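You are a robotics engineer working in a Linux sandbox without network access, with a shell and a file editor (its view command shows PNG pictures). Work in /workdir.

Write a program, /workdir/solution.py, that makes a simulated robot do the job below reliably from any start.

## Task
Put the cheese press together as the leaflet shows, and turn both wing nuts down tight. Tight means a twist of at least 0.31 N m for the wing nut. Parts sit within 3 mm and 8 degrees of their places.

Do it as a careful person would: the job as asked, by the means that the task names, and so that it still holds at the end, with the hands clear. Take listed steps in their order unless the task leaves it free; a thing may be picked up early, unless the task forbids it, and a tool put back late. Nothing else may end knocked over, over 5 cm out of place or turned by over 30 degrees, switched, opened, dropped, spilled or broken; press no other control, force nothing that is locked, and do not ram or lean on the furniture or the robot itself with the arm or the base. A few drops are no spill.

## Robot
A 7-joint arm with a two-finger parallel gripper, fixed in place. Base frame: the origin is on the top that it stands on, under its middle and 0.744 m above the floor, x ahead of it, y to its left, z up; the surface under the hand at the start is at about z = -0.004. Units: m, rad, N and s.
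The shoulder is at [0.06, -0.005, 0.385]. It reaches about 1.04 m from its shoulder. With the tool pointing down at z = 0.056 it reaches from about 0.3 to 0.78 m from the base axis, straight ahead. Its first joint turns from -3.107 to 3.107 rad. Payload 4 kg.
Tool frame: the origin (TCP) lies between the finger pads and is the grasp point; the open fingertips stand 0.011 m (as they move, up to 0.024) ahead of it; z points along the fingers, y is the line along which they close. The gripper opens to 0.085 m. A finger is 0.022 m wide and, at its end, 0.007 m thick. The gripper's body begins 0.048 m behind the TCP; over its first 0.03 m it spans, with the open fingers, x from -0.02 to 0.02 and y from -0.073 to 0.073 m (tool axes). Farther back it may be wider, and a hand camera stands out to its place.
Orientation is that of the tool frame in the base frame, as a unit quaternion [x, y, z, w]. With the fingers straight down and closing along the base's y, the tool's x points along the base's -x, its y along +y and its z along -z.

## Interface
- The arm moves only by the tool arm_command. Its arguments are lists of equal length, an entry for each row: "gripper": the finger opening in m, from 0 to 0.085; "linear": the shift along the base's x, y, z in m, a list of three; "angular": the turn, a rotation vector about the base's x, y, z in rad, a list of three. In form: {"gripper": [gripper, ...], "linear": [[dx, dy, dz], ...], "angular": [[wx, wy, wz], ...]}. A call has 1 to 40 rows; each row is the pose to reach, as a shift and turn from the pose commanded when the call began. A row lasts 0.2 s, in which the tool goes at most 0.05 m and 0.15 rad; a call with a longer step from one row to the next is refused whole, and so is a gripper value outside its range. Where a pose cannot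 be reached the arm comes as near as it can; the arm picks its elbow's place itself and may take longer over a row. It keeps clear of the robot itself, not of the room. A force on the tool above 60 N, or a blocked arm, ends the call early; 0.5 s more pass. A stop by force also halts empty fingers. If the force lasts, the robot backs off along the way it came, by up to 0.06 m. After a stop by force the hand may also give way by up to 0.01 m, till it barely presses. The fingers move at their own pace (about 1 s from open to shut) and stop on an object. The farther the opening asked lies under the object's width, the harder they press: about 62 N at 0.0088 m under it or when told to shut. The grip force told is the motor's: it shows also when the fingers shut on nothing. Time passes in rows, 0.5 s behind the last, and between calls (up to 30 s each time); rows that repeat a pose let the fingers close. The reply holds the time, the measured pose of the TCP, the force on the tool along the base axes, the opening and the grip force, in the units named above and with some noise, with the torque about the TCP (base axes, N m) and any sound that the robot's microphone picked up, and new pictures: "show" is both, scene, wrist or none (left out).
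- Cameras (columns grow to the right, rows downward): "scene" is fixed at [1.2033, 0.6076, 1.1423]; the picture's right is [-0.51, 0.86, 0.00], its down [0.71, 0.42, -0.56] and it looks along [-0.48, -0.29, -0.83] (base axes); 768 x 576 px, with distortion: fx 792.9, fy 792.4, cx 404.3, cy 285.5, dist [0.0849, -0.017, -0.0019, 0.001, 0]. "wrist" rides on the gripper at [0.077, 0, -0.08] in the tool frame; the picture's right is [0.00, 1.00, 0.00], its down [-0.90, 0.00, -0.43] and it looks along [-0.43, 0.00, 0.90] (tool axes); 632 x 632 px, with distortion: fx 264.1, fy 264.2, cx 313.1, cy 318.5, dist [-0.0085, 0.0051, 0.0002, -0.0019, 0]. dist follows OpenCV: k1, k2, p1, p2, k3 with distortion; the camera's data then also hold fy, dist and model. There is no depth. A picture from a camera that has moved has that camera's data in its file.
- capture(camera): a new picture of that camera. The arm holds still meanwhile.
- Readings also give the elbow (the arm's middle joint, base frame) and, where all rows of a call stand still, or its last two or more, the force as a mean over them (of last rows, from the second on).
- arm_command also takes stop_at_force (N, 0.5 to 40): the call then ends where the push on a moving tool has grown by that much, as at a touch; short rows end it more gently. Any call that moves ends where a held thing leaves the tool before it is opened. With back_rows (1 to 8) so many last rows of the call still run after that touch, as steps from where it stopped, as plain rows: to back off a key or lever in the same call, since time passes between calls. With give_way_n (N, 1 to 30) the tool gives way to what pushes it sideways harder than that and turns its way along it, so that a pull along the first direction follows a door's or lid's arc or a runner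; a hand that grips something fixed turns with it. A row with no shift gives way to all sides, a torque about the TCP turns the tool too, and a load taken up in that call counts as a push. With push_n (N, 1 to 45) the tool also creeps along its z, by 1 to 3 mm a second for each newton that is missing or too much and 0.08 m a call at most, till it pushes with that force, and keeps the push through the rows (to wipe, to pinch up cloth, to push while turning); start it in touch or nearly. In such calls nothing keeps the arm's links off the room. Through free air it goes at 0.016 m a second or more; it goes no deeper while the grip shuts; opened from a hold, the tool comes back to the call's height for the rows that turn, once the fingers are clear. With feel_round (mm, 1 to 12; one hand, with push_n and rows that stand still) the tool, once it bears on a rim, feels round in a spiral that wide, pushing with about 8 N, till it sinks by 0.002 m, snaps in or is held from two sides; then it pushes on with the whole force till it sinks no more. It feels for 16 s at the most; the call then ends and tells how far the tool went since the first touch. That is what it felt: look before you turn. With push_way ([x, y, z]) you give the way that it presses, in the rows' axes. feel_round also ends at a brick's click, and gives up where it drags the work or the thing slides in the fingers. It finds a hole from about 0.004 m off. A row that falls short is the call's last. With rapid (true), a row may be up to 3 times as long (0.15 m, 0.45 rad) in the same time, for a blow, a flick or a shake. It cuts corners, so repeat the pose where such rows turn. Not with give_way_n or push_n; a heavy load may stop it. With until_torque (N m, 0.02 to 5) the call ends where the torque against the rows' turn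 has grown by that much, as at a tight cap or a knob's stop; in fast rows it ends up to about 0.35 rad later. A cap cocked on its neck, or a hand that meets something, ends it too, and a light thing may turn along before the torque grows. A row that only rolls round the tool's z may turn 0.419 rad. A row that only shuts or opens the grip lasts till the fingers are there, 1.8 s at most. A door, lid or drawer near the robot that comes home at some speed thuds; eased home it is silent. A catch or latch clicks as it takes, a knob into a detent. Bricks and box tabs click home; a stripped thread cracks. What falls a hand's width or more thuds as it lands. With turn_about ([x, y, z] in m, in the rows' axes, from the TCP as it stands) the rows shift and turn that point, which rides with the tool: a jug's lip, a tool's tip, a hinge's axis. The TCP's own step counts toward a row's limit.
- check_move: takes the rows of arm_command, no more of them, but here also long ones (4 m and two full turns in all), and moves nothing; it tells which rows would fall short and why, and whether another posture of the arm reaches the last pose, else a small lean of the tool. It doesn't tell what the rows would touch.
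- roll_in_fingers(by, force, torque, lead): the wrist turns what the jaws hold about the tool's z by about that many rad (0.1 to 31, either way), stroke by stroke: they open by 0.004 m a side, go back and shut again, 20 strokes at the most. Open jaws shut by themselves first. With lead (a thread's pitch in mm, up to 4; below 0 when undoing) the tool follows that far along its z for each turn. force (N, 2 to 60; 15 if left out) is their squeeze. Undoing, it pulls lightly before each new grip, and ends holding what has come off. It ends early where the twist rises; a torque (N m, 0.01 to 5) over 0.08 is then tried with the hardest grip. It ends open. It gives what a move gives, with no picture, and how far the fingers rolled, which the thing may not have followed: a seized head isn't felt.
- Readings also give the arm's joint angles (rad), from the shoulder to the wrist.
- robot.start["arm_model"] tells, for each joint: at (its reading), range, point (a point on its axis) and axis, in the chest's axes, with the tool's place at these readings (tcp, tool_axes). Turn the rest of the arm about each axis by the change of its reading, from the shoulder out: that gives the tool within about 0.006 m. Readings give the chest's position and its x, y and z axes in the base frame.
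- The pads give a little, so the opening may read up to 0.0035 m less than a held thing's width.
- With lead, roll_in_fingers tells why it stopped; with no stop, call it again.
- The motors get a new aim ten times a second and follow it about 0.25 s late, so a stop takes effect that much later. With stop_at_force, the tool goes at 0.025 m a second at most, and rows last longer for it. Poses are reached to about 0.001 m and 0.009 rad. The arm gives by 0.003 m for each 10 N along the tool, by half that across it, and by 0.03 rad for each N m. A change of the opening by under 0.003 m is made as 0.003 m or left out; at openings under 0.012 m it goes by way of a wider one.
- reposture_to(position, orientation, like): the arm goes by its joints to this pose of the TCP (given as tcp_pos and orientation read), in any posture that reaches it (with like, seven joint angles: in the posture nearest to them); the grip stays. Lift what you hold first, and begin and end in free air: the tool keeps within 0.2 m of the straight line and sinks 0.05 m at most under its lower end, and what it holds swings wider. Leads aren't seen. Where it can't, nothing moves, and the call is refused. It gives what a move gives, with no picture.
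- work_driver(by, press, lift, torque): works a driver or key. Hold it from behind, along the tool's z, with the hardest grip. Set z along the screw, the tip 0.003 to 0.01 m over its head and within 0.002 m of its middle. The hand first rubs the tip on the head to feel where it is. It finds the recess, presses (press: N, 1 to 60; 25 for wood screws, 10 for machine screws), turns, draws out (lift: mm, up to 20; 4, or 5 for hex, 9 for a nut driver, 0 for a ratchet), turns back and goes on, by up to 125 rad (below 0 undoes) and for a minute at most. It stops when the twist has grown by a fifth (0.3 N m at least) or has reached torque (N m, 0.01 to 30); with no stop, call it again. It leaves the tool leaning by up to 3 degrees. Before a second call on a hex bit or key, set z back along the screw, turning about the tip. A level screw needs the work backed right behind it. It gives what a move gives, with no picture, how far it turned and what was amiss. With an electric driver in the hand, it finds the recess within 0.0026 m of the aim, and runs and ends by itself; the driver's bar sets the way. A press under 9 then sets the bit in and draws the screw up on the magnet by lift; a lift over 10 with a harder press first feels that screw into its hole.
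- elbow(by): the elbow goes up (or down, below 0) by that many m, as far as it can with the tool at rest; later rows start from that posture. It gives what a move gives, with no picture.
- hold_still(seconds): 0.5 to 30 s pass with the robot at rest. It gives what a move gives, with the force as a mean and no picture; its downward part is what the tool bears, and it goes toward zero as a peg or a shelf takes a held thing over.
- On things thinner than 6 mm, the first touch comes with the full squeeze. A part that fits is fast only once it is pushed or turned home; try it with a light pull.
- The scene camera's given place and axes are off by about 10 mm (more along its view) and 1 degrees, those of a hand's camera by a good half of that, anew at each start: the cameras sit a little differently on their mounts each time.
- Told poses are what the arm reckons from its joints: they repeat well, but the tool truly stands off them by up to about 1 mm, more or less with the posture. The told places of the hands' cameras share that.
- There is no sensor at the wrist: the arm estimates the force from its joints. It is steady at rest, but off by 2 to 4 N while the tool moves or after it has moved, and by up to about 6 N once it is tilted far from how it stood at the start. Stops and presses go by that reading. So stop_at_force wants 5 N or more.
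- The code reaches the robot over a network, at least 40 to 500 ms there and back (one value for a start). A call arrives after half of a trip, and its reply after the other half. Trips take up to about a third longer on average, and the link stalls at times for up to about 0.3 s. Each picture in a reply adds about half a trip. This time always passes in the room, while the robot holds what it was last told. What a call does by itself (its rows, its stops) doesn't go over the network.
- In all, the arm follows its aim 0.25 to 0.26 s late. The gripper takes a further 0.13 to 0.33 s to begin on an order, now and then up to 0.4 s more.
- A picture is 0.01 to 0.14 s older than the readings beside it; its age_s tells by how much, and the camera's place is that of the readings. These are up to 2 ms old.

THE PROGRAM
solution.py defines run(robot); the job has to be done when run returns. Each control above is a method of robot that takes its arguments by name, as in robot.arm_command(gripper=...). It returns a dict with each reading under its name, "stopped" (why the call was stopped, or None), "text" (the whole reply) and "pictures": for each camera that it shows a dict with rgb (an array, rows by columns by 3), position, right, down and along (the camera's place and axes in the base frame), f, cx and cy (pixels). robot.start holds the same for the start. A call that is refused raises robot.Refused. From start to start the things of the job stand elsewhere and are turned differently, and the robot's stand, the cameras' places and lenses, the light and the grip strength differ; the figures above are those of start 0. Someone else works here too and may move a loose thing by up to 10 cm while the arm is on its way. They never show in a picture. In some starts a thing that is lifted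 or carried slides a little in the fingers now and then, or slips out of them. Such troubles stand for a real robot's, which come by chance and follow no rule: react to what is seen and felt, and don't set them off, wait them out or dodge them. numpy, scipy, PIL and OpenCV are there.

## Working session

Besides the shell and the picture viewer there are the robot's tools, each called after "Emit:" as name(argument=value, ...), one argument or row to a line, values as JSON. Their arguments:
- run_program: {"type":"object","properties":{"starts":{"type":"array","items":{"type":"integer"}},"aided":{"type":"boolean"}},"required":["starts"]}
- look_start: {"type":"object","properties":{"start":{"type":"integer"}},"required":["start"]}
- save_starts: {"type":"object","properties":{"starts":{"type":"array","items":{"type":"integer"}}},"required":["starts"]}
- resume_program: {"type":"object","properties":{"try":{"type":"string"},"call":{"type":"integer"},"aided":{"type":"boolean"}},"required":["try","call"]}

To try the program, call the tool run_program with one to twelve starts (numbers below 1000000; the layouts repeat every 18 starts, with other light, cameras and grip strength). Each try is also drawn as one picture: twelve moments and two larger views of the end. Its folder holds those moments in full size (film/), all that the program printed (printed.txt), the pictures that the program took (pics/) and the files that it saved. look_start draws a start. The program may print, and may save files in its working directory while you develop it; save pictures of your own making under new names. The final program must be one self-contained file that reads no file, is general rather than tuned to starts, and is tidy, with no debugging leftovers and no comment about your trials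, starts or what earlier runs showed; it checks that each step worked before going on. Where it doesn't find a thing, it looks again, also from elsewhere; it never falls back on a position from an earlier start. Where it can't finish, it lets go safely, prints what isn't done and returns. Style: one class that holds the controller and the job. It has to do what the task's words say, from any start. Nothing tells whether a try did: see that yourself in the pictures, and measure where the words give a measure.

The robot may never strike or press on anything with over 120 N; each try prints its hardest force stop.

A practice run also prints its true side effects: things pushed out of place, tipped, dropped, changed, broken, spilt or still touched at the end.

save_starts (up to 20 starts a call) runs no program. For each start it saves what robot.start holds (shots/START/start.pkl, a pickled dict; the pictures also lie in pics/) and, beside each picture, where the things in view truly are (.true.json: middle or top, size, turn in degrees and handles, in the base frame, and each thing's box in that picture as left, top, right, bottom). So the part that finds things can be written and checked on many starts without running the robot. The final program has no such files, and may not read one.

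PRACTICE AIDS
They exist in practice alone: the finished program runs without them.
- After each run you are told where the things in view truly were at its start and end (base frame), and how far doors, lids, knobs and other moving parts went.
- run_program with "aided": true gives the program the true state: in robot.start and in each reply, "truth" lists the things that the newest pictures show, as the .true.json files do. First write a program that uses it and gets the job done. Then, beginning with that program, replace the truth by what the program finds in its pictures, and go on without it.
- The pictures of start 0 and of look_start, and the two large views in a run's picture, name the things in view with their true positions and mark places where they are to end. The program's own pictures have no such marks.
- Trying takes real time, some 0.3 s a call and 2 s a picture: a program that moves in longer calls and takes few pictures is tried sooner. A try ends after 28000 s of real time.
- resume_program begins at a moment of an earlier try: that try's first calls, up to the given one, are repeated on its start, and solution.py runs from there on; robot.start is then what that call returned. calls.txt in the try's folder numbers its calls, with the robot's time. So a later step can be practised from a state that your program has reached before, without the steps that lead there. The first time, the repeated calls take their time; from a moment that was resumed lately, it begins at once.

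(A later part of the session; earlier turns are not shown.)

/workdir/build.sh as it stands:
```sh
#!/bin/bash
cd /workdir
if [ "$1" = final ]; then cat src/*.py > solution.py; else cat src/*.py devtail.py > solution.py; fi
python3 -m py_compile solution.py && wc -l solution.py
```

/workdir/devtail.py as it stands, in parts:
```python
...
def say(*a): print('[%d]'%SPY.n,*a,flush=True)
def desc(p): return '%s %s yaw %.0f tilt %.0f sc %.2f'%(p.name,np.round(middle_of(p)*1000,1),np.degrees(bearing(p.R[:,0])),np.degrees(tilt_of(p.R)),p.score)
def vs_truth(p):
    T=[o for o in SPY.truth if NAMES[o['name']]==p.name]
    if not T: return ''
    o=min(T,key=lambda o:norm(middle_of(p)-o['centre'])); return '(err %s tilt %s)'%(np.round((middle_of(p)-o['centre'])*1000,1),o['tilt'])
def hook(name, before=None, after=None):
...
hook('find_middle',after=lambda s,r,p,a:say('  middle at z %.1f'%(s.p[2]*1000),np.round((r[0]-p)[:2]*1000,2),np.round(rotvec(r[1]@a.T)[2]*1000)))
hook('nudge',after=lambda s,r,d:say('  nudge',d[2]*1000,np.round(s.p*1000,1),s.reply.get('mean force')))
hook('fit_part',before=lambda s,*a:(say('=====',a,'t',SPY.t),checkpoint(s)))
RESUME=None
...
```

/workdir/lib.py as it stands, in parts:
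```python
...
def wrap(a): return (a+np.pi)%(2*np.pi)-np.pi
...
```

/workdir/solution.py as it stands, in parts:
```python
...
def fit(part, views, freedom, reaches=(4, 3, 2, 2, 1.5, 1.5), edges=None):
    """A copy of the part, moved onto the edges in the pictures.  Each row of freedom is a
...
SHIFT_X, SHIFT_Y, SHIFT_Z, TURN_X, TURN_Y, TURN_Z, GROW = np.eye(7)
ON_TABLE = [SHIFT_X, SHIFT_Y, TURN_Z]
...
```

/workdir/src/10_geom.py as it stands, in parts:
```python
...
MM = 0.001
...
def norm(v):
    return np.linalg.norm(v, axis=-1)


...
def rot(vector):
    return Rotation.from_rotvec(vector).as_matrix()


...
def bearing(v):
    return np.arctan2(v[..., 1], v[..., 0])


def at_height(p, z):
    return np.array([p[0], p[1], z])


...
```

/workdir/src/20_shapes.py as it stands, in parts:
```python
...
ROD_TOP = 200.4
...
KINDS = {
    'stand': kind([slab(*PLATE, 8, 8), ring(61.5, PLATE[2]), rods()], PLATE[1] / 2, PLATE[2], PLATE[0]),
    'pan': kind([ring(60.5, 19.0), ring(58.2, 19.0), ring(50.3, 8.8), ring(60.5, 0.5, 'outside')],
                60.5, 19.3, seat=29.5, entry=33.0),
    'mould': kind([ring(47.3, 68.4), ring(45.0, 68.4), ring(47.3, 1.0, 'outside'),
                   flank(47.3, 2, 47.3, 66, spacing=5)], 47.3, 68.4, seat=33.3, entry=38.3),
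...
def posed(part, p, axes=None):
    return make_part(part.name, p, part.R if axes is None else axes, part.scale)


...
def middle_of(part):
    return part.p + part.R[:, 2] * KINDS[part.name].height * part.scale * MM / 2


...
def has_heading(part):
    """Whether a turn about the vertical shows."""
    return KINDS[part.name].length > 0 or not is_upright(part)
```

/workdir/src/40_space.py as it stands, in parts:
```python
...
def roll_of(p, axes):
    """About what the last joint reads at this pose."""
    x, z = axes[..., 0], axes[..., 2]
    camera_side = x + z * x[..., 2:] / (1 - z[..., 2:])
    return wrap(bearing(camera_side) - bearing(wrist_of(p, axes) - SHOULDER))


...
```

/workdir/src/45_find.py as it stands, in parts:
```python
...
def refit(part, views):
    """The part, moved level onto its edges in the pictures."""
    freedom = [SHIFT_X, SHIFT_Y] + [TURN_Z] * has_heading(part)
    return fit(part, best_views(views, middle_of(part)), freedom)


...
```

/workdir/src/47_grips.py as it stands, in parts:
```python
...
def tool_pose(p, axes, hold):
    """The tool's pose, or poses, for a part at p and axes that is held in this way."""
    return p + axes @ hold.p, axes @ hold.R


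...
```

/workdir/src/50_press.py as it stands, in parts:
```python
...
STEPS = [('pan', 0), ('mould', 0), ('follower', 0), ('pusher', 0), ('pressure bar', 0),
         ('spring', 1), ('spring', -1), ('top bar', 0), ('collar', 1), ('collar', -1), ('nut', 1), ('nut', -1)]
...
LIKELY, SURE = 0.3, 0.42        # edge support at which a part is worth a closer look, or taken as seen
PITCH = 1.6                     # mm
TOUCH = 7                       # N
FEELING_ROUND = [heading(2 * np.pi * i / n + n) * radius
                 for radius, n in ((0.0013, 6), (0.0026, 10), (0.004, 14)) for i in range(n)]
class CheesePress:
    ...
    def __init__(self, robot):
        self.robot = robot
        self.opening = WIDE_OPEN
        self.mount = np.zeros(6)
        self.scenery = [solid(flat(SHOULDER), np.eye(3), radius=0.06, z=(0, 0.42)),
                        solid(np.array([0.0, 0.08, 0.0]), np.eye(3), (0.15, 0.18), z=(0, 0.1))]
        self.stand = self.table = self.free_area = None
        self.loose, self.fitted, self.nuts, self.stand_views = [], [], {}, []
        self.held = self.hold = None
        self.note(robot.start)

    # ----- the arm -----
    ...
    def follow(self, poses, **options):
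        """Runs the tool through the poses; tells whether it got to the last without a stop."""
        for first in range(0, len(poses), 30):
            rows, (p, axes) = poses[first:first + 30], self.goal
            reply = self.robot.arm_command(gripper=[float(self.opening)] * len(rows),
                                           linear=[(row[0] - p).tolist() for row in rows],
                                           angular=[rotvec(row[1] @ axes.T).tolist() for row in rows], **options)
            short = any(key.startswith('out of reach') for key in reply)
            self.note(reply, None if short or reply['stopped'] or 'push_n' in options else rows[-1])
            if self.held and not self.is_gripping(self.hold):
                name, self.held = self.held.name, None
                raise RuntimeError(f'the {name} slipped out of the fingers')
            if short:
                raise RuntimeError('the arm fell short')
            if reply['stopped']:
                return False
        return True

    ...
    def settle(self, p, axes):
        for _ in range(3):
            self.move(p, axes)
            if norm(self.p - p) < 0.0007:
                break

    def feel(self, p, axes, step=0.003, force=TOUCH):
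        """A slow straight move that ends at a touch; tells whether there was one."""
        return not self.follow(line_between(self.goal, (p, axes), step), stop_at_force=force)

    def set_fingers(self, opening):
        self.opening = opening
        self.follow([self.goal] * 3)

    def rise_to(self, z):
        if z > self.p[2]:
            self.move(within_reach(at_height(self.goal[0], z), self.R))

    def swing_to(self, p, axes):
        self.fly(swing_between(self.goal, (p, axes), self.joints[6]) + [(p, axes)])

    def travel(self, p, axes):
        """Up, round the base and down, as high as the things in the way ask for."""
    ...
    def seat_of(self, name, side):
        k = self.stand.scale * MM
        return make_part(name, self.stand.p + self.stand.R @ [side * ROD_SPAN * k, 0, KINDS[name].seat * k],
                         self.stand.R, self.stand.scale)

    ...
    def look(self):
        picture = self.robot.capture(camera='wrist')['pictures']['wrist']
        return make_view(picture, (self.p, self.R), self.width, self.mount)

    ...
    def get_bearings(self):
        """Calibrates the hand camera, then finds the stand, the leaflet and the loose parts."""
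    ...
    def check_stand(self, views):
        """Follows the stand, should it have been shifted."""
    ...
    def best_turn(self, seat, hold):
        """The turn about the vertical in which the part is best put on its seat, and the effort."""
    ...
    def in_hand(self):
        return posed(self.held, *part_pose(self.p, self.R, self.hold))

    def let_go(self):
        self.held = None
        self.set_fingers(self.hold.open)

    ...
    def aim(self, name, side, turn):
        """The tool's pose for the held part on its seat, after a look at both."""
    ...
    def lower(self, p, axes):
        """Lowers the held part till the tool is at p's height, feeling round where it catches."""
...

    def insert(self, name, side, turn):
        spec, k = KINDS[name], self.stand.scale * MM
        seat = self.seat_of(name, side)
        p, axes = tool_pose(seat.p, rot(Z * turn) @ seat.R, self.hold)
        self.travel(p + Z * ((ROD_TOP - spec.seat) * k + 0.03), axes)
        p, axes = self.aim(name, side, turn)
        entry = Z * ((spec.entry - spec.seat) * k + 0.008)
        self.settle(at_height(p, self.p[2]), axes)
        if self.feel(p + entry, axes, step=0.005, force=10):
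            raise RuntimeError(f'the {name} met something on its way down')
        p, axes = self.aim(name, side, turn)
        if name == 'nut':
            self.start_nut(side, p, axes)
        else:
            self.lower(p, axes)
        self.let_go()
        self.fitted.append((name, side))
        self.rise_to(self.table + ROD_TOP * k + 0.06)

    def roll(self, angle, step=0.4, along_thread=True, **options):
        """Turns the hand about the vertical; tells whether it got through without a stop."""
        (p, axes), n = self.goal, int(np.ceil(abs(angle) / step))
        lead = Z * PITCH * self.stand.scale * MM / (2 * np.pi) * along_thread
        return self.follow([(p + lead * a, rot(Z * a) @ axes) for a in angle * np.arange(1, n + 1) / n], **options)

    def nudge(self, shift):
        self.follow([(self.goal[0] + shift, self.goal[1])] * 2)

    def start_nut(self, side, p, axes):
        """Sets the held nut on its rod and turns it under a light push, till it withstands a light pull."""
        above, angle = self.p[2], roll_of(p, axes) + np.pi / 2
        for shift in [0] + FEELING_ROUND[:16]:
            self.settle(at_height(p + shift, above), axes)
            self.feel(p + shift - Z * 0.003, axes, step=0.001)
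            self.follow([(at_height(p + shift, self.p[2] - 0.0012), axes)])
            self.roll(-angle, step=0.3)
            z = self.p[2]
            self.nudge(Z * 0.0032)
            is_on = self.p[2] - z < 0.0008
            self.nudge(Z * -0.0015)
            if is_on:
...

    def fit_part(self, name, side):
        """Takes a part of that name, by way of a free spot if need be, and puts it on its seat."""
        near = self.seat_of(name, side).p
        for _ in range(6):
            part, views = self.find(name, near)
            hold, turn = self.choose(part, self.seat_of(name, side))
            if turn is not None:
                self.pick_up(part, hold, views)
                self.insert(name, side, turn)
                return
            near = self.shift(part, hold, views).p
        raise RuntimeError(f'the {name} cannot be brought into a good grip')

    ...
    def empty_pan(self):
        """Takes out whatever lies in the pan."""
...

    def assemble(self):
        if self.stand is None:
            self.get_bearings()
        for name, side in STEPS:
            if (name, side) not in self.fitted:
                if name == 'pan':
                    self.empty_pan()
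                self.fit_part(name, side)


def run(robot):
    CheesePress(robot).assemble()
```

```bash
cd /workdir && python3 - <<'E'
s=open('src/50_press.py').read()
old=s[s.index("    def insert(self"):s.index("    def fit_part(self")]
new='''    def insert(self, name, side, turn):
        spec, k = KINDS[name], self.stand.scale * MM
        seat = self.seat_of(name, side)
        p, axes = tool_pose(seat.p, rot(Z * turn) @ seat.R, self.hold)
        self.travel(p + Z * ((ROD_TOP - spec.seat) * k + 0.03), axes)
        p, axes = self.aim(name, side, turn)
        self.settle(at_height(p, self.p[2]), axes)
        if self.feel(p + Z * ((spec.entry - spec.seat) * k + 0.008), axes, step=0.005, force=10):
            raise RuntimeError(f'the {name} met something on its way down')
        p, axes = self.aim(name, side, turn)
        if name == 'nut':
            self.start_nut(side, p, axes)
        else:
            self.lower(p, axes)
        self.let_go()
        self.rise_over_press()
        if not self.is_seated(name, side, [self.look()]):
            raise RuntimeError(f'the {name} is not seen on its seat')

    def rise_over_press(self):
        self.rise_to(self.table + ROD_TOP * self.stand.scale * MM + 0.06)

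    def is_seated(self, name, side, views):
        self.check_stand(views)
        seat = self.nuts[side].part if name == 'nut' and side in self.nuts else self.seat_of(name, side)
        seen = fit(seat, views, ON_TABLE if has_heading(seat) else [SHIFT_X, SHIFT_Y])
        self.last_seen = seen, seat
        return seen.score > LIKELY and norm(seen.p - seat.p) < 0.004

    # ----- the nuts -----

    def roll(self, angle, step=0.24, lift=0.0, lead=0.0, **options):
        """Lifts the hand, then turns it about the vertical; tells whether it got through without a stop."""
        (p, axes), n = self.goal, int(np.ceil(abs(angle) / step))
        return self.follow([(p + Z * (lift + lead * a), rot(Z * a) @ axes) for a in np.linspace(0, angle, n + 1)],
                           **options)

    def start_nut(self, side, p, axes):
        """Sets the held nut on its rod and turns it under a light push, till it withstands a light pull."""
        above, angle = self.p[2], roll_of(p, axes) + np.pi / 2
        for shift in [0] + FEELING_ROUND[:16]:
            self.settle(at_height(p + shift, above), axes)
            self.feel(p + shift - Z * 0.003, axes, step=0.001)
            self.roll(-angle, lift=-0.0012, lead=LEAD)
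            z = self.p[2]
            self.roll(0, lift=0.0032)
            if self.p[2] - z < 0.0008:
                self.roll(0, lift=-0.0015)
                self.nuts[side] = Record(part=self.in_hand(), hold=self.hold, depth=angle * LEAD)
                return
            self.roll(angle, lift=-0.002, lead=LEAD)
        raise RuntimeError("the nut doesn't take on its thread")

    def straddle(self, nut):
        """Brings the open fingers to the wing tips of a started nut, with room to turn it on."""
        view = self.look()
        upright = [posed(nut.part, nut.part.p, rot(Z * turn)) for turn in np.arange(0, np.pi, 0.15)]
        seen = max((refit(guess, [view]) for guess in upright), key=lambda part: part.score)
        if seen.score < LIKELY:
            raise RuntimeError('the nut is not seen on its rod')
        nut.part = seen
        p, axes = self.stroke_start(nut)
        self.swing_to(at_height(p, self.p[2]), axes)
        if self.feel(p, axes, step=0.005) and self.p[2] > p[2] + 0.003:
            raise RuntimeError('the fingers met something beside the nut')

    @staticmethod
    def stroke_start(nut):
        poses = [tool_pose(nut.part.p, rot(Z * (bearing(nut.part.R[:, 0]) + turn)), nut.hold) for turn in (0, np.pi)]
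        return min(poses, key=lambda pose: abs(roll_of(*pose) - 0.6))

    def stroke(self, nut, angle, squeeze, step):
        """Grips the nut and turns it down, pressing so that the stand stays; tells whether it came to a stop."""
        self.set_fingers(nut.hold.width - squeeze)
        if self.reply['grip_force'] < 10:
            raise RuntimeError('the fingers missed the nut')
        yaw = bearing(self.R[:, 0])
        is_free = self.roll(-angle, step, lift=-PRESS, lead=LEAD, until_torque=0.4)
        turned = wrap(yaw - bearing(self.R[:, 0]) - angle / 2) + angle / 2
        nut.depth += turned * LEAD
        nut.part = posed(nut.part, nut.part.p - Z * turned * LEAD, rot(-Z * turned) @ nut.part.R)
        return not is_free

    def twist(self):
        """Winds the wrist against a nut at its stop, then lets go; gives the greatest twist that it bore."""
        slack, most = self.reply['torque'][2], 0.0
        for _ in range(8):
            self.roll(-0.007)
            most = max(most, self.reply['torque'][2] - slack)
            if most > 1.8 * TIGHT:
                break
        return most

    def turn_down(self, nut, depth):
        """Turns a started nut down by half turns, till it is that deep or tight; tells whether it is tight."""
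        self.opening = nut.hold.open
        p, axes = self.stroke_start(nut)
        self.travel(p + Z * 0.04, axes)
        self.straddle(nut)
        for _ in range(20):
            if nut.depth > depth:
                break
            stopped = self.stroke(nut, roll_of(*self.goal) + np.pi / 2, 0.005, 0.24)
            self.set_fingers(nut.hold.open)
            if stopped:
                self.straddle(nut)
                is_tight = self.stroke(nut, 0.6, 0.01, 0.015) and self.twist() > 1.4 * TIGHT
                self.set_fingers(nut.hold.open)
                if is_tight:
                    self.rise_over_press()
                    return True
            p, axes = self.stroke_start(nut)
            self.roll(roll_of(p, axes) - roll_of(*self.goal), lift=p[2] - self.p[2])
        self.rise_over_press()
        return False

    def tighten_nuts(self):
        """Turns the nuts down in turn, so that the top bar stays level, till each is still tight after the other."""
        gap = (ROD_TOP - KINDS['nut'].seat) * self.stand.scale * MM
        tight_in_a_row = 0
        for beyond, side in zip((-0.001, 0.002, 0.002, 0.004, 0.004, 0.006, 0.006, 0.006), itertools.cycle((-1, 1))):
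            tight_in_a_row = tight_in_a_row + 1 if self.turn_down(self.nuts[side], gap + beyond) else 0
            if tight_in_a_row == 3:
                self.is_tight = True
                return
        raise RuntimeError("the nuts don't come tight")

    # ----- the steps -----

'''
s=s.replace(old,new)
s=s.replace("PITCH = 1.6                     # mm\n","LEAD = 0.0015 / (2 * np.pi)     # how far a nut sinks for each rad\nPRESS = 0.0025                  # how far the hand aims below a nut that it turns\nTIGHT = 0.31                    # N m\n")
s=s.replace("        self.held = self.hold = None\n","        self.held = self.hold = None\n        self.is_tight = False\n")
old=s[s.index("    def assemble(self):"):s.index("def run(robot)")]
new='''    def work(self):
        if self.stand is None:
            self.get_bearings()
        for name, side in STEPS:
            if (name, side) not in self.fitted:
                if name == 'pan':
                    self.empty_pan()
                self.fit_part(name, side)
                self.fitted.append((name, side))
        self.tighten_nuts()

    def assemble(self):
        self.work()


'''
s=s.replace(old,new)
open('src/50_press.py','w').write(s)
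d=open('devtail.py').read()
d=d.replace("hook('nudge',after=lambda s,r,d:say('  nudge',d[2]*1000,np.round(s.p*1000,1),s.reply.get('mean force')))\n","""hook('is_seated',after=lambda s,r,*a:say('  seated',r,'sc %.2f'%s.last_seen[0].score,np.round((s.last_seen[0].p-s.last_seen[1].p)*1000,1),vs_truth(s.last_seen[1])))
hook('straddle',after=lambda s,r,nut:say('  straddle',desc(nut.part),vs_truth(nut.part)))
hook('stroke',after=lambda s,r,nut,a,sq,st:(r or sq>0.007) and say('  stroke',r,'depth %.2f'%(nut.depth*1000),'w',s.width,s.reply['grip_force'],'q',np.round(s.joints,2)))
hook('twist',after=lambda s,r:say('  twist %.2f'%r))
hook('tighten_nuts',before=checkpoint)
""")
d=d.replace("return '(err %s tilt %s)'%(np.round((middle_of(p)-o['centre'])*1000,1),o['tilt'])","return '(err %s yaw %d tilt %s)'%(np.round((middle_of(p)-o['centre'])*1000,1),o['yaw'],o['tilt'])")
open('devtail.py','w').write(d)
E
grep -n "aim\|=====" runs/019_start10/printed.txt | cut -c1-150
cat > devopts.py <<'E'
RESUME=('016_start10',414)
def main(job):
    job.stand.p[:2]=[0.3968,0.0192]; job.stand.R=rot(Z*np.radians(5.55))
    job.rise_to(0.26)
    job.insert('nut',1,job.best_turn(job.seat_of('nut',1),job.hold)[0]); job.fitted.append(('nut',1))
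    job.assemble()
E
./build.sh
```

```text
3:[422] ===== ('nut', -1) t 787.3
7:[437]   aim [307.3  10.3 219.2] stand [396.6  18.6] 5.32 deg sc 0.63 q [-0.53  0.14 -0.62  2.32  0.13  0.71  2.52]
8:[440]   aim [307.4  10.1 219.2] stand [396.8  18.6] 5.49 deg sc 0.65 q [-0.49  0.2  -0.6   2.36  0.2   0.62  2.45]
1474 solution.py
```

Emit:
resume_program(
  try="016_start10",
  call=414,
  aided=true,
)

```text
start 10: the program ran to its end; ended at 1145 s after 172 calls; force stops 0; side effects: none; picture: runs/023_start10/film.png
truly, at the start (base frame, m): cheese press stand middle [0.397, 0.02, 0.098], turned -175.0 degrees; whey pan middle [0.591, 0.083, 0.007], turned -175.0 degrees; cheese mould middle [0.602, -0.045, 0.031], turned 4.0 degrees; follower disc middle [0.722, -0.025, 0.022], turned -175.0 degrees; pusher block middle [0.7, 0.069, 0.04], turned -94.0 degrees; pressure bar middle [0.818, 0.108, 0.006], turned -83.0 degrees; top bar middle [0.748, -0.129, 0.002], turned 2.0 degrees; coil spring middle [0.529, -0.13, 0.016], turned -27.0 degrees; thrust collar middle [0.765, 0.063, 0.002], turned 66.0 degrees; coil spring middle [0.797, -0.046, 0.016], turned -109.0 degrees; thrust collar middle [0.591, 0.083, 0.005], turned 95.0 degrees; wing nut middle [0.698, -0.087, 0.009], turned 5.0 degrees; wing nut middle [0.71, 0.146, 0.004], turned 120.0 degrees; cheese press leaflet middle [0.407, -0.28, 0.126], turned -174.0 degrees
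truly, at the end (base frame, m): cheese press stand middle [0.397, 0.02, 0.098], turned -175.0 degrees; whey pan middle [0.396, 0.02, 0.036], turned -169.0 degrees; cheese mould middle [0.396, 0.02, 0.064], turned -6.0 degrees; follower disc middle [0.396, 0.019, 0.058], turned -169.0 degrees; pusher block middle [0.396, 0.019, 0.084], turned -134.0 degrees; pressure bar middle [0.396, 0.02, 0.125], turned -175.0 degrees; top bar middle [0.397, 0.02, 0.176], turned 5.0 degrees; coil spring middle [0.486, 0.028, 0.152], turned 8.0 degrees; thrust collar middle [0.307, 0.012, 0.186], turned 72.0 degrees; coil spring middle [0.307, 0.012, 0.153], turned 152.0 degrees; thrust collar middle [0.487, 0.028, 0.184], turned 56.0 degrees; wing nut middle [0.307, 0.011, 0.201], turned -124.0 degrees; wing nut middle [0.486, 0.028, 0.2], turned -106.0 degrees; cheese press leaflet middle [0.407, -0.28, 0.126], turned -174.0 degrees
[417]   aim [486.8  27.5 219.5] stand [397.7  18.7] 5.57 deg sc 0.64 q [-0.46  0.58 -0.78  1.78  0.5   0.98  2.18]
[420]   aim [486.9  27.4 219.5] stand [397.8  18.7] 5.53 deg sc 0.67 q [-0.44  0.62 -0.76  1.81  0.52  0.93  2.16]
[428]   seated True sc 0.59 [-0.2 -0.1  0. ] (err [ 0.1  0.  -0.5] yaw -177 tilt 0)
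[428] ===== ('nut', -1) t 791.4
[432] found nut [698.5 -87.7   9.7] yaw 6 tilt 0 sc 0.56 (err [ 0.5 -0.7  0.7] yaw 5 tilt 0)
[432]   pick direct True lean 0 skew 0 yaw -84 p [ 0.   0.  26.8]
[441]   held w 43.6 (43.9) hold [ 0. -0. 27.] q [-0.01  1.2   0.32  1.01 -0.36  0.98 -1.14]
[444]   aim [307.8  10.3 219.2] stand [397.1  18.8] 5.44 deg sc 0.52 q [-0.66  0.17 -0.77  2.31  0.18  0.72  2.47]
[448]   aim [307.6  10.3 219.2] stand [396.9  18.7] 5.42 deg sc 0.53 q [-0.6   0.23 -0.74  2.35  0.26  0.63  2.38]
[456]   seated True sc 0.60 [-0. -1.  0.] (err [-0.3  0.6  0.3] yaw 2 tilt 0)
[461]   straddle nut [307.   11.3 208.3] yaw 1 tilt 0 sc 0.58 (err [-0.   0.3  0.3] yaw 2 tilt 0)
[490]   straddle nut [486.5  27.4 206.5] yaw 4 tilt 0 sc 0.58 (err [ 0.5 -0.6 -0.5] yaw -177 tilt 0)
[528]   stroke True depth 8.23 w 0.0432 24.9 q [ 0.13  0.52  0.11  1.86 -0.09  0.76 -0.31]
[533]   straddle nut [485.2  28.1 199.3] yaw 85 tilt 0 sc 0.53 (err [-0.8  0.1 -0.7] yaw -95 tilt 0)
[535]   stroke True depth 8.27 w 0.0436 63.8 q [ 0.13  0.52  0.09  1.86 -0.07  0.77 -0.26]
[539]   twist 0.74
[545]   straddle nut [307.2  10.9 203.8] yaw 3 tilt 0 sc 0.60 (err [ 0.2 -0.1  0.8] yaw 4 tilt 0)
[555]   stroke True depth 7.55 w 0.044 28.5 q [ 0.17  0.21  0.15  2.4  -0.06  0.53 -0.62]
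[559]   straddle nut [307.2  10.7 201.8] yaw 60 tilt 0 sc 0.56 (err [ 0.2 -0.3  0.8] yaw -120 tilt 0)
[561]   stroke True depth 7.56 w 0.044 75.0 q [ 0.16  0.21  0.14  2.39 -0.05  0.56 -0.56]
[565]   twist 0.77
[572]   straddle nut [486.   27.6 199.2] yaw 75 tilt 0 sc 0.58 (err [-0.  -0.4 -0.8] yaw -106 tilt 0)
[574]   stroke True depth 8.28 w 0.0436 30.5 q [ 0.12  0.52  0.08  1.86 -0.07  0.76 -0.3 ]
[578]   straddle nut [485.3  28.  199.2] yaw 85 tilt 0 sc 0.56 (err [-0.7  0.  -0.8] yaw -96 tilt 0)
[580]   stroke True depth 8.33 w 0.0436 62.2 q [ 0.11  0.52  0.07  1.86 -0.05  0.77 -0.28]
[584]   twist 0.79
[586] end t 1145.2 real 602
```

View /workdir/runs/023_start10/film.png

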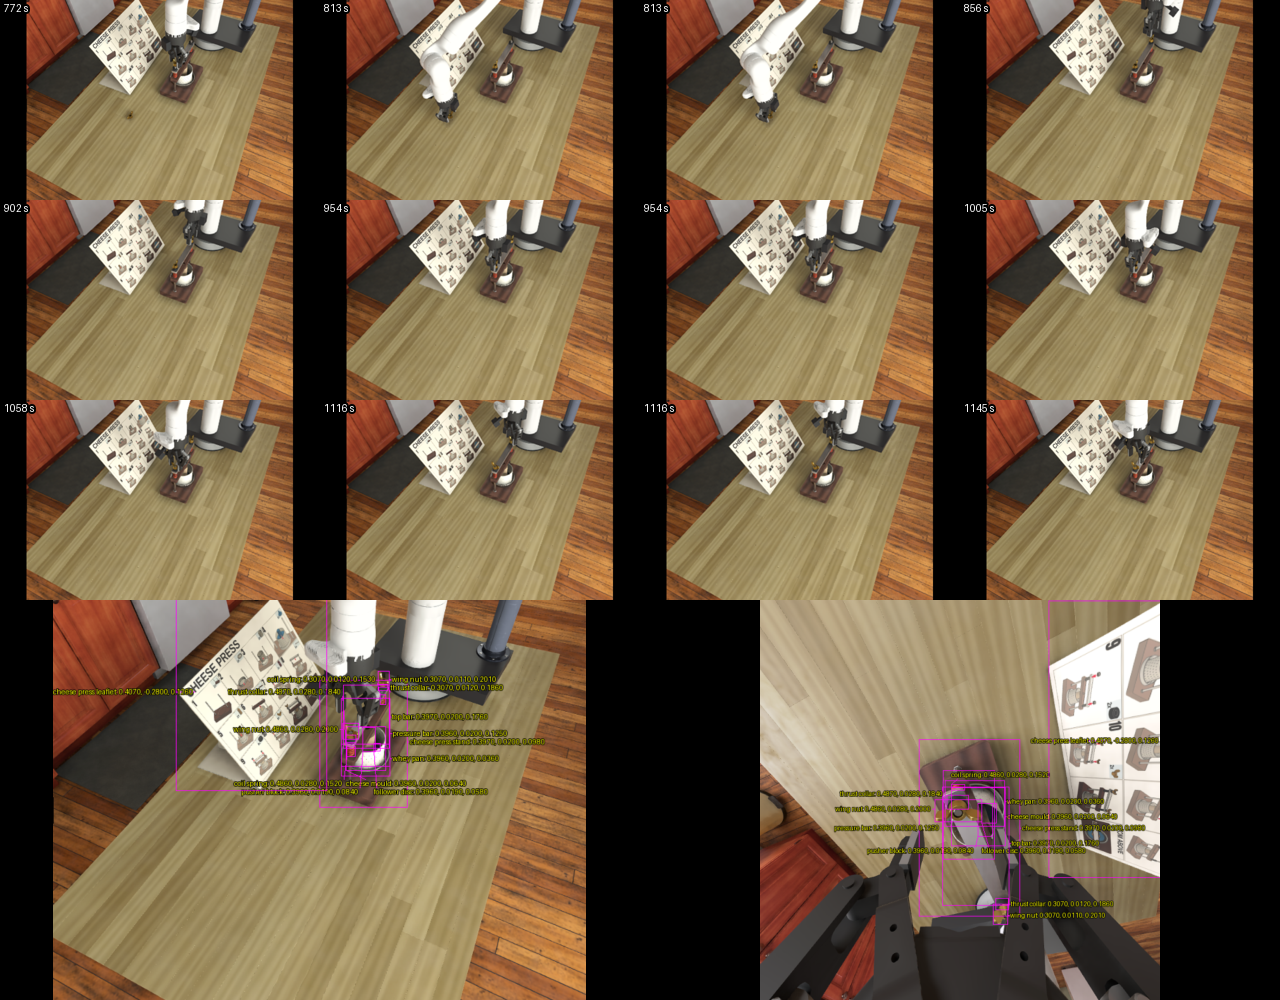

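```bash
cd /workdir && grep -E '^(42[1-7]|46[2-9]|52[6-9]|53[0-9]|540|57[2-9]|58)' runs/023_start10/dev_calls.txt | sed 's/arm_command//' | cut -c1-170
```

```text
421  1 {} t 779.1 [0.4869, 0.027, 0.2333] F [-1.0, 0.2, 1.9] T [0.15, -0.09, -0.03] w 0.044 75.0 q [-0.45  0.62 -0.76  1.81  0.52  0.93  2.16]  
422  17 {'stop_at_force': 7} t 782.5 [0.4864, 0.0278, 0.224] F [0.4, 2.5, 3.0] T [-0.23, 0.17, -0.04] w 0.044 74.7 q [-0.43  0.63 -0.75  1.82  0.54  0.9   2.15] stopped i
423  19 {} t 787.0 [0.4861, 0.0279, 0.2225] F [-3.7, 3.0, 2.3] T [0.0, -0.08, -0.11] w 0.044 75.2 q [ 0.34  0.52  0.4   1.86 -0.28  0.81 -1.31]  
424  1 {} t 787.9 [0.486, 0.0279, 0.2225] F [-0.3, 4.0, -4.2] T [0.04, -0.11, -0.11] w 0.044 74.7 q [ 0.34  0.52  0.4   1.86 -0.28  0.81 -1.31]  
425  1 {} t 788.7 [0.486, 0.0278, 0.2225] F [-0.9, 4.0, -2.1] T [0.02, -0.1, -0.12] w 0.044 74.6 q [ 0.34  0.52  0.4   1.86 -0.28  0.81 -1.3 ]  
426  3 {} t 790.4 [0.4867, 0.027, 0.2235] F [-0.45, 1.27, 0.77] T [-0.01, -0.21, -0.08] w 0.054 0.0 q [ 0.34  0.52  0.4   1.85 -0.27  0.82 -1.3 ]  
427  2 {} t 791.4 [0.4869, 0.0275, 0.2586] F [-0.1, 2.3, 1.0] T [-0.19, -0.07, -0.15] w 0.054 0.1 q [ 0.36  0.46  0.42  1.81 -0.23  0.92 -1.33]  
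462  3 {} t 860.3 [0.3068, 0.011, 0.2242] F [2.83, 1.76, 4.63] T [-0.14, 0.48, 0.0] w 0.044 36.3 q [ 0.01  0.18 -0.03  2.39  0.    0.56  1.54]  
463  14 {'until_torque': 0.4} t 864.0 [0.3066, 0.0109, 0.2233] F [-3.2, 2.3, 11.2] T [-0.07, -0.46, 0.03] w 0.044 36.2 q [ 0.65  0.22  0.73  2.41 -0.26  0.59 -1.25]  
464  3 {} t 865.6 [0.3068, 0.0112, 0.221] F [-0.12, 1.41, 3.01] T [-0.19, 0.04, -0.17] w 0.0544 0.0 q [ 0.65  0.23  0.72  2.4  -0.26  0.59 -1.25]  
465  15 {} t 869.5 [0.3069, 0.0106, 0.2236] F [-0.1, 2.6, 1.8] T [-0.11, -0.13, -0.19] w 0.0544 0.0 q [-0.46  0.23 -0.58  2.38  0.23  0.57  1.31]  
466  3 {} t 871.5 [0.3068, 0.0106, 0.2236] F [0.74, 2.32, 0.99] T [-0.05, 0.05, -0.18] w 0.044 30.7 q [-0.46  0.23 -0.58  2.38  0.23  0.57  1.31]  
467  15 {'until_torque': 0.4} t 875.7 [0.3068, 0.0109, 0.223] F [-2.7, 0.6, 10.9] T [-0.05, -0.16, -0.08] w 0.044 30.3 q [ 0.17  0.19  0.15  2.39 -0.06  0.57 -1.5 ]  
468  3 {} t 877.7 [0.3068, 0.0109, 0.223] F [-0.27, 1.34, 2.31] T [-0.11, -0.06, -0.1] w 0.0536 0.1 q [ 0.17  0.19  0.15  2.39 -0.06  0.57 -1.5 ]  
469  15 {} t 881.5 [0.307, 0.0106, 0.2196] F [1.4, 0.8, 3.7] T [0.01, 0.09, -0.19] w 0.0536 0.0 q [-0.42  0.24 -0.54  2.39  0.23  0.55  1.33]  
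526  15 {} t 1038.8 [0.4864, 0.0274, 0.2138] F [0.7, 1.6, 2.6] T [-0.11, 0.0, -0.15] w 0.0544 0.1 q [-0.23  0.57 -0.43  1.84  0.32  0.8   1.28]  
527  3 {} t 1040.7 [0.4865, 0.0275, 0.2136] F [0.77, 1.66, 1.57] T [-0.04, 0.02, -0.09] w 0.0436 29.9 q [-0.23  0.57 -0.43  1.84  0.32  0.8   1.28]  
528  15 {'until_torque': 0.4} t 1044.0 [0.4875, 0.0272, 0.2127] F [0.8, -0.4, 2.0] T [0.03, -0.12, -0.23] w 0.0432 24.9 q [ 0.13  0.52  0.11  1.86 -0.09  0.76 -0.31] stop
529  3 {} t 1045.7 [0.487, 0.0282, 0.2129] F [0.76, 0.09, 0.71] T [-0.06, -0.04, -0.09] w 0.054 0.1 q [ 0.13  0.52  0.11  1.86 -0.09  0.76 -0.31]  
531  4 {} t 1047.4 [0.4846, 0.029, 0.2131] F [0.7, 2.8, 2.4] T [-0.29, 0.03, -0.03] w 0.054 0.1 q [ 0.09  0.52  0.04  1.86 -0.03  0.76 -0.12]  
532  2 {} t 1048.5 [0.4846, 0.029, 0.2131] F [0.61, 2.74, 2.46] T [-0.3, 0.01, -0.04] w 0.054 0.1 q [ 0.09  0.52  0.04  1.86 -0.03  0.76 -0.12]  
533  1 {'stop_at_force': 7} t 1049.3 [0.4853, 0.0279, 0.2149] F [-0.9, 1.8, 2.0] T [-0.12, -0.16, -0.06] w 0.054 0.1 q [ 0.09  0.52  0.04  1.86 -0.03  0.77 -0.11]  
534  3 {} t 1051.4 [0.4853, 0.0278, 0.2151] F [-0.54, 1.58, 2.34] T [-0.2, -0.06, -0.03] w 0.0436 63.5 q [ 0.09  0.52  0.04  1.86 -0.03  0.77 -0.11]  
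535  30 {'until_torque': 0.4} t 1055.3 [0.4853, 0.028, 0.215] F [0.8, 2.3, 0.7] T [-0.26, 0.06, 0.01] w 0.0436 63.8 q [ 0.13  0.52  0.09  1.86 -0.07  0.77 -0.26] stopped 
536  2 {} t 1056.3 [0.4853, 0.028, 0.215] F [0.6, 2.3, 0.5] T [-0.25, 0.05, 0.19] w 0.0436 63.4 q [ 0.13  0.52  0.09  1.86 -0.07  0.77 -0.26]  
537  2 {} t 1057.5 [0.4853, 0.028, 0.215] F [0.6, 2.0, 0.5] T [-0.25, 0.05, 0.46] w 0.0436 63.6 q [ 0.13  0.52  0.09  1.86 -0.07  0.77 -0.26]  
538  2 {} t 1058.5 [0.4853, 0.028, 0.215] F [0.6, 2.0, 0.4] T [-0.26, 0.05, 0.48] w 0.0436 63.6 q [ 0.13  0.52  0.09  1.86 -0.07  0.77 -0.26]  
539  2 {} t 1059.5 [0.4853, 0.028, 0.215] F [0.6, 1.6, 0.5] T [-0.26, 0.05, 0.75] w 0.0436 63.3 q [ 0.13  0.52  0.09  1.86 -0.07  0.77 -0.27]  
540  3 {} t 1061.2 [0.4853, 0.028, 0.215] F [-0.17, 0.88, 0.95] T [0.02, -0.11, -0.05] w 0.0544 0.0 q [ 0.13  0.52  0.1   1.86 -0.08  0.77 -0.29]  
572  9 {'stop_at_force': 7} t 1124.2 [0.4861, 0.0283, 0.2148] F [0.2, 1.7, 3.7] T [-0.15, -0.18, 0.07] w 0.054 0.1 q [ 0.1   0.52  0.07  1.86 -0.06  0.77 -0.27]  
573  3 {} t 1126.0 [0.4861, 0.028, 0.2149] F [-0.63, 0.72, 3.76] T [0.04, -0.39, 0.1] w 0.044 29.1 q [ 0.11  0.51  0.07  1.86 -0.05  0.76 -0.28]  
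574  7 {'until_torque': 0.4} t 1127.2 [0.4869, 0.0275, 0.2148] F [-3.1, 2.7, 1.9] T [0.08, -0.42, -0.16] w 0.0436 30.5 q [ 0.12  0.52  0.08  1.86 -0.07  0.76 -0.3 ] stopp
575  3 {} t 1128.9 [0.4869, 0.0276, 0.2148] F [-1.54, 1.38, 3.77] T [-0.01, -0.3, 0.0] w 0.054 0.1 q [ 0.12  0.51  0.09  1.87 -0.06  0.75 -0.32]  
577  4 {} t 1130.6 [0.4855, 0.028, 0.2151] F [-0.5, -0.7, 1.7] T [0.22, -0.11, -0.09] w 0.054 0.0 q [ 0.09  0.51  0.03  1.86 -0.01  0.76 -0.15]  
578  1 {'stop_at_force': 7} t 1131.4 [0.4856, 0.028, 0.2151] F [-1.5, -0.3, 1.1] T [0.12, -0.32, -0.11] w 0.054 0.1 q [ 0.08  0.52  0.02  1.86 -0.02  0.77 -0.14]  
579  3 {} t 1133.7 [0.4856, 0.0278, 0.2152] F [-1.65, -1.14, 1.04] T [0.2, -0.33, -0.08] w 0.0436 61.8 q [ 0.08  0.52  0.03  1.86 -0.02  0.77 -0.14]  
580  30 {'until_torque': 0.4} t 1138.2 [0.4855, 0.0279, 0.2151] F [1.7, 0.1, 1.5] T [0.22, 0.06, -0.13] w 0.0436 62.2 q [ 0.11  0.52  0.07  1.86 -0.05  0.77 -0.28] stoppe
581  2 {} t 1139.2 [0.4855, 0.0279, 0.2151] F [1.0, 0.5, 1.2] T [0.12, -0.05, 0.09] w 0.0436 62.0 q [ 0.11  0.52  0.07  1.86 -0.05  0.77 -0.28]  
582  2 {} t 1140.3 [0.4855, 0.0279, 0.2151] F [1.0, 0.2, 1.2] T [0.22, -0.02, 0.32] w 0.0436 62.1 q [ 0.11  0.52  0.08  1.86 -0.05  0.77 -0.28]  
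583  2 {} t 1141.4 [0.4855, 0.0279, 0.2151] F [1.0, 0.4, 1.1] T [0.19, -0.02, 0.37] w 0.0436 62.3 q [ 0.11  0.52  0.08  1.86 -0.05  0.77 -0.28]  
584  2 {} t 1142.5 [0.4855, 0.0279, 0.2151] F [1.0, 0.0, 1.1] T [0.21, -0.01, 0.66] w 0.0436 61.7 q [ 0.12  0.52  0.08  1.86 -0.05  0.77 -0.29]  
585  3 {} t 1144.2 [0.4856, 0.0279, 0.2151] F [-0.46, 2.38, 0.56] T [-0.2, -0.28, -0.18] w 0.0544 0.0 q [ 0.12  0.52  0.08  1.86 -0.06  0.77 -0.31]  
586  2 {} t 1145.2 [0.4852, 0.0279, 0.2587] F [-0.5, 1.7, -1.2] T [-0.19, -0.21, -0.26] w 0.0544 0.0 q [ 0.13  0.44  0.09  1.81 -0.05  0.89 -0.32]  
```

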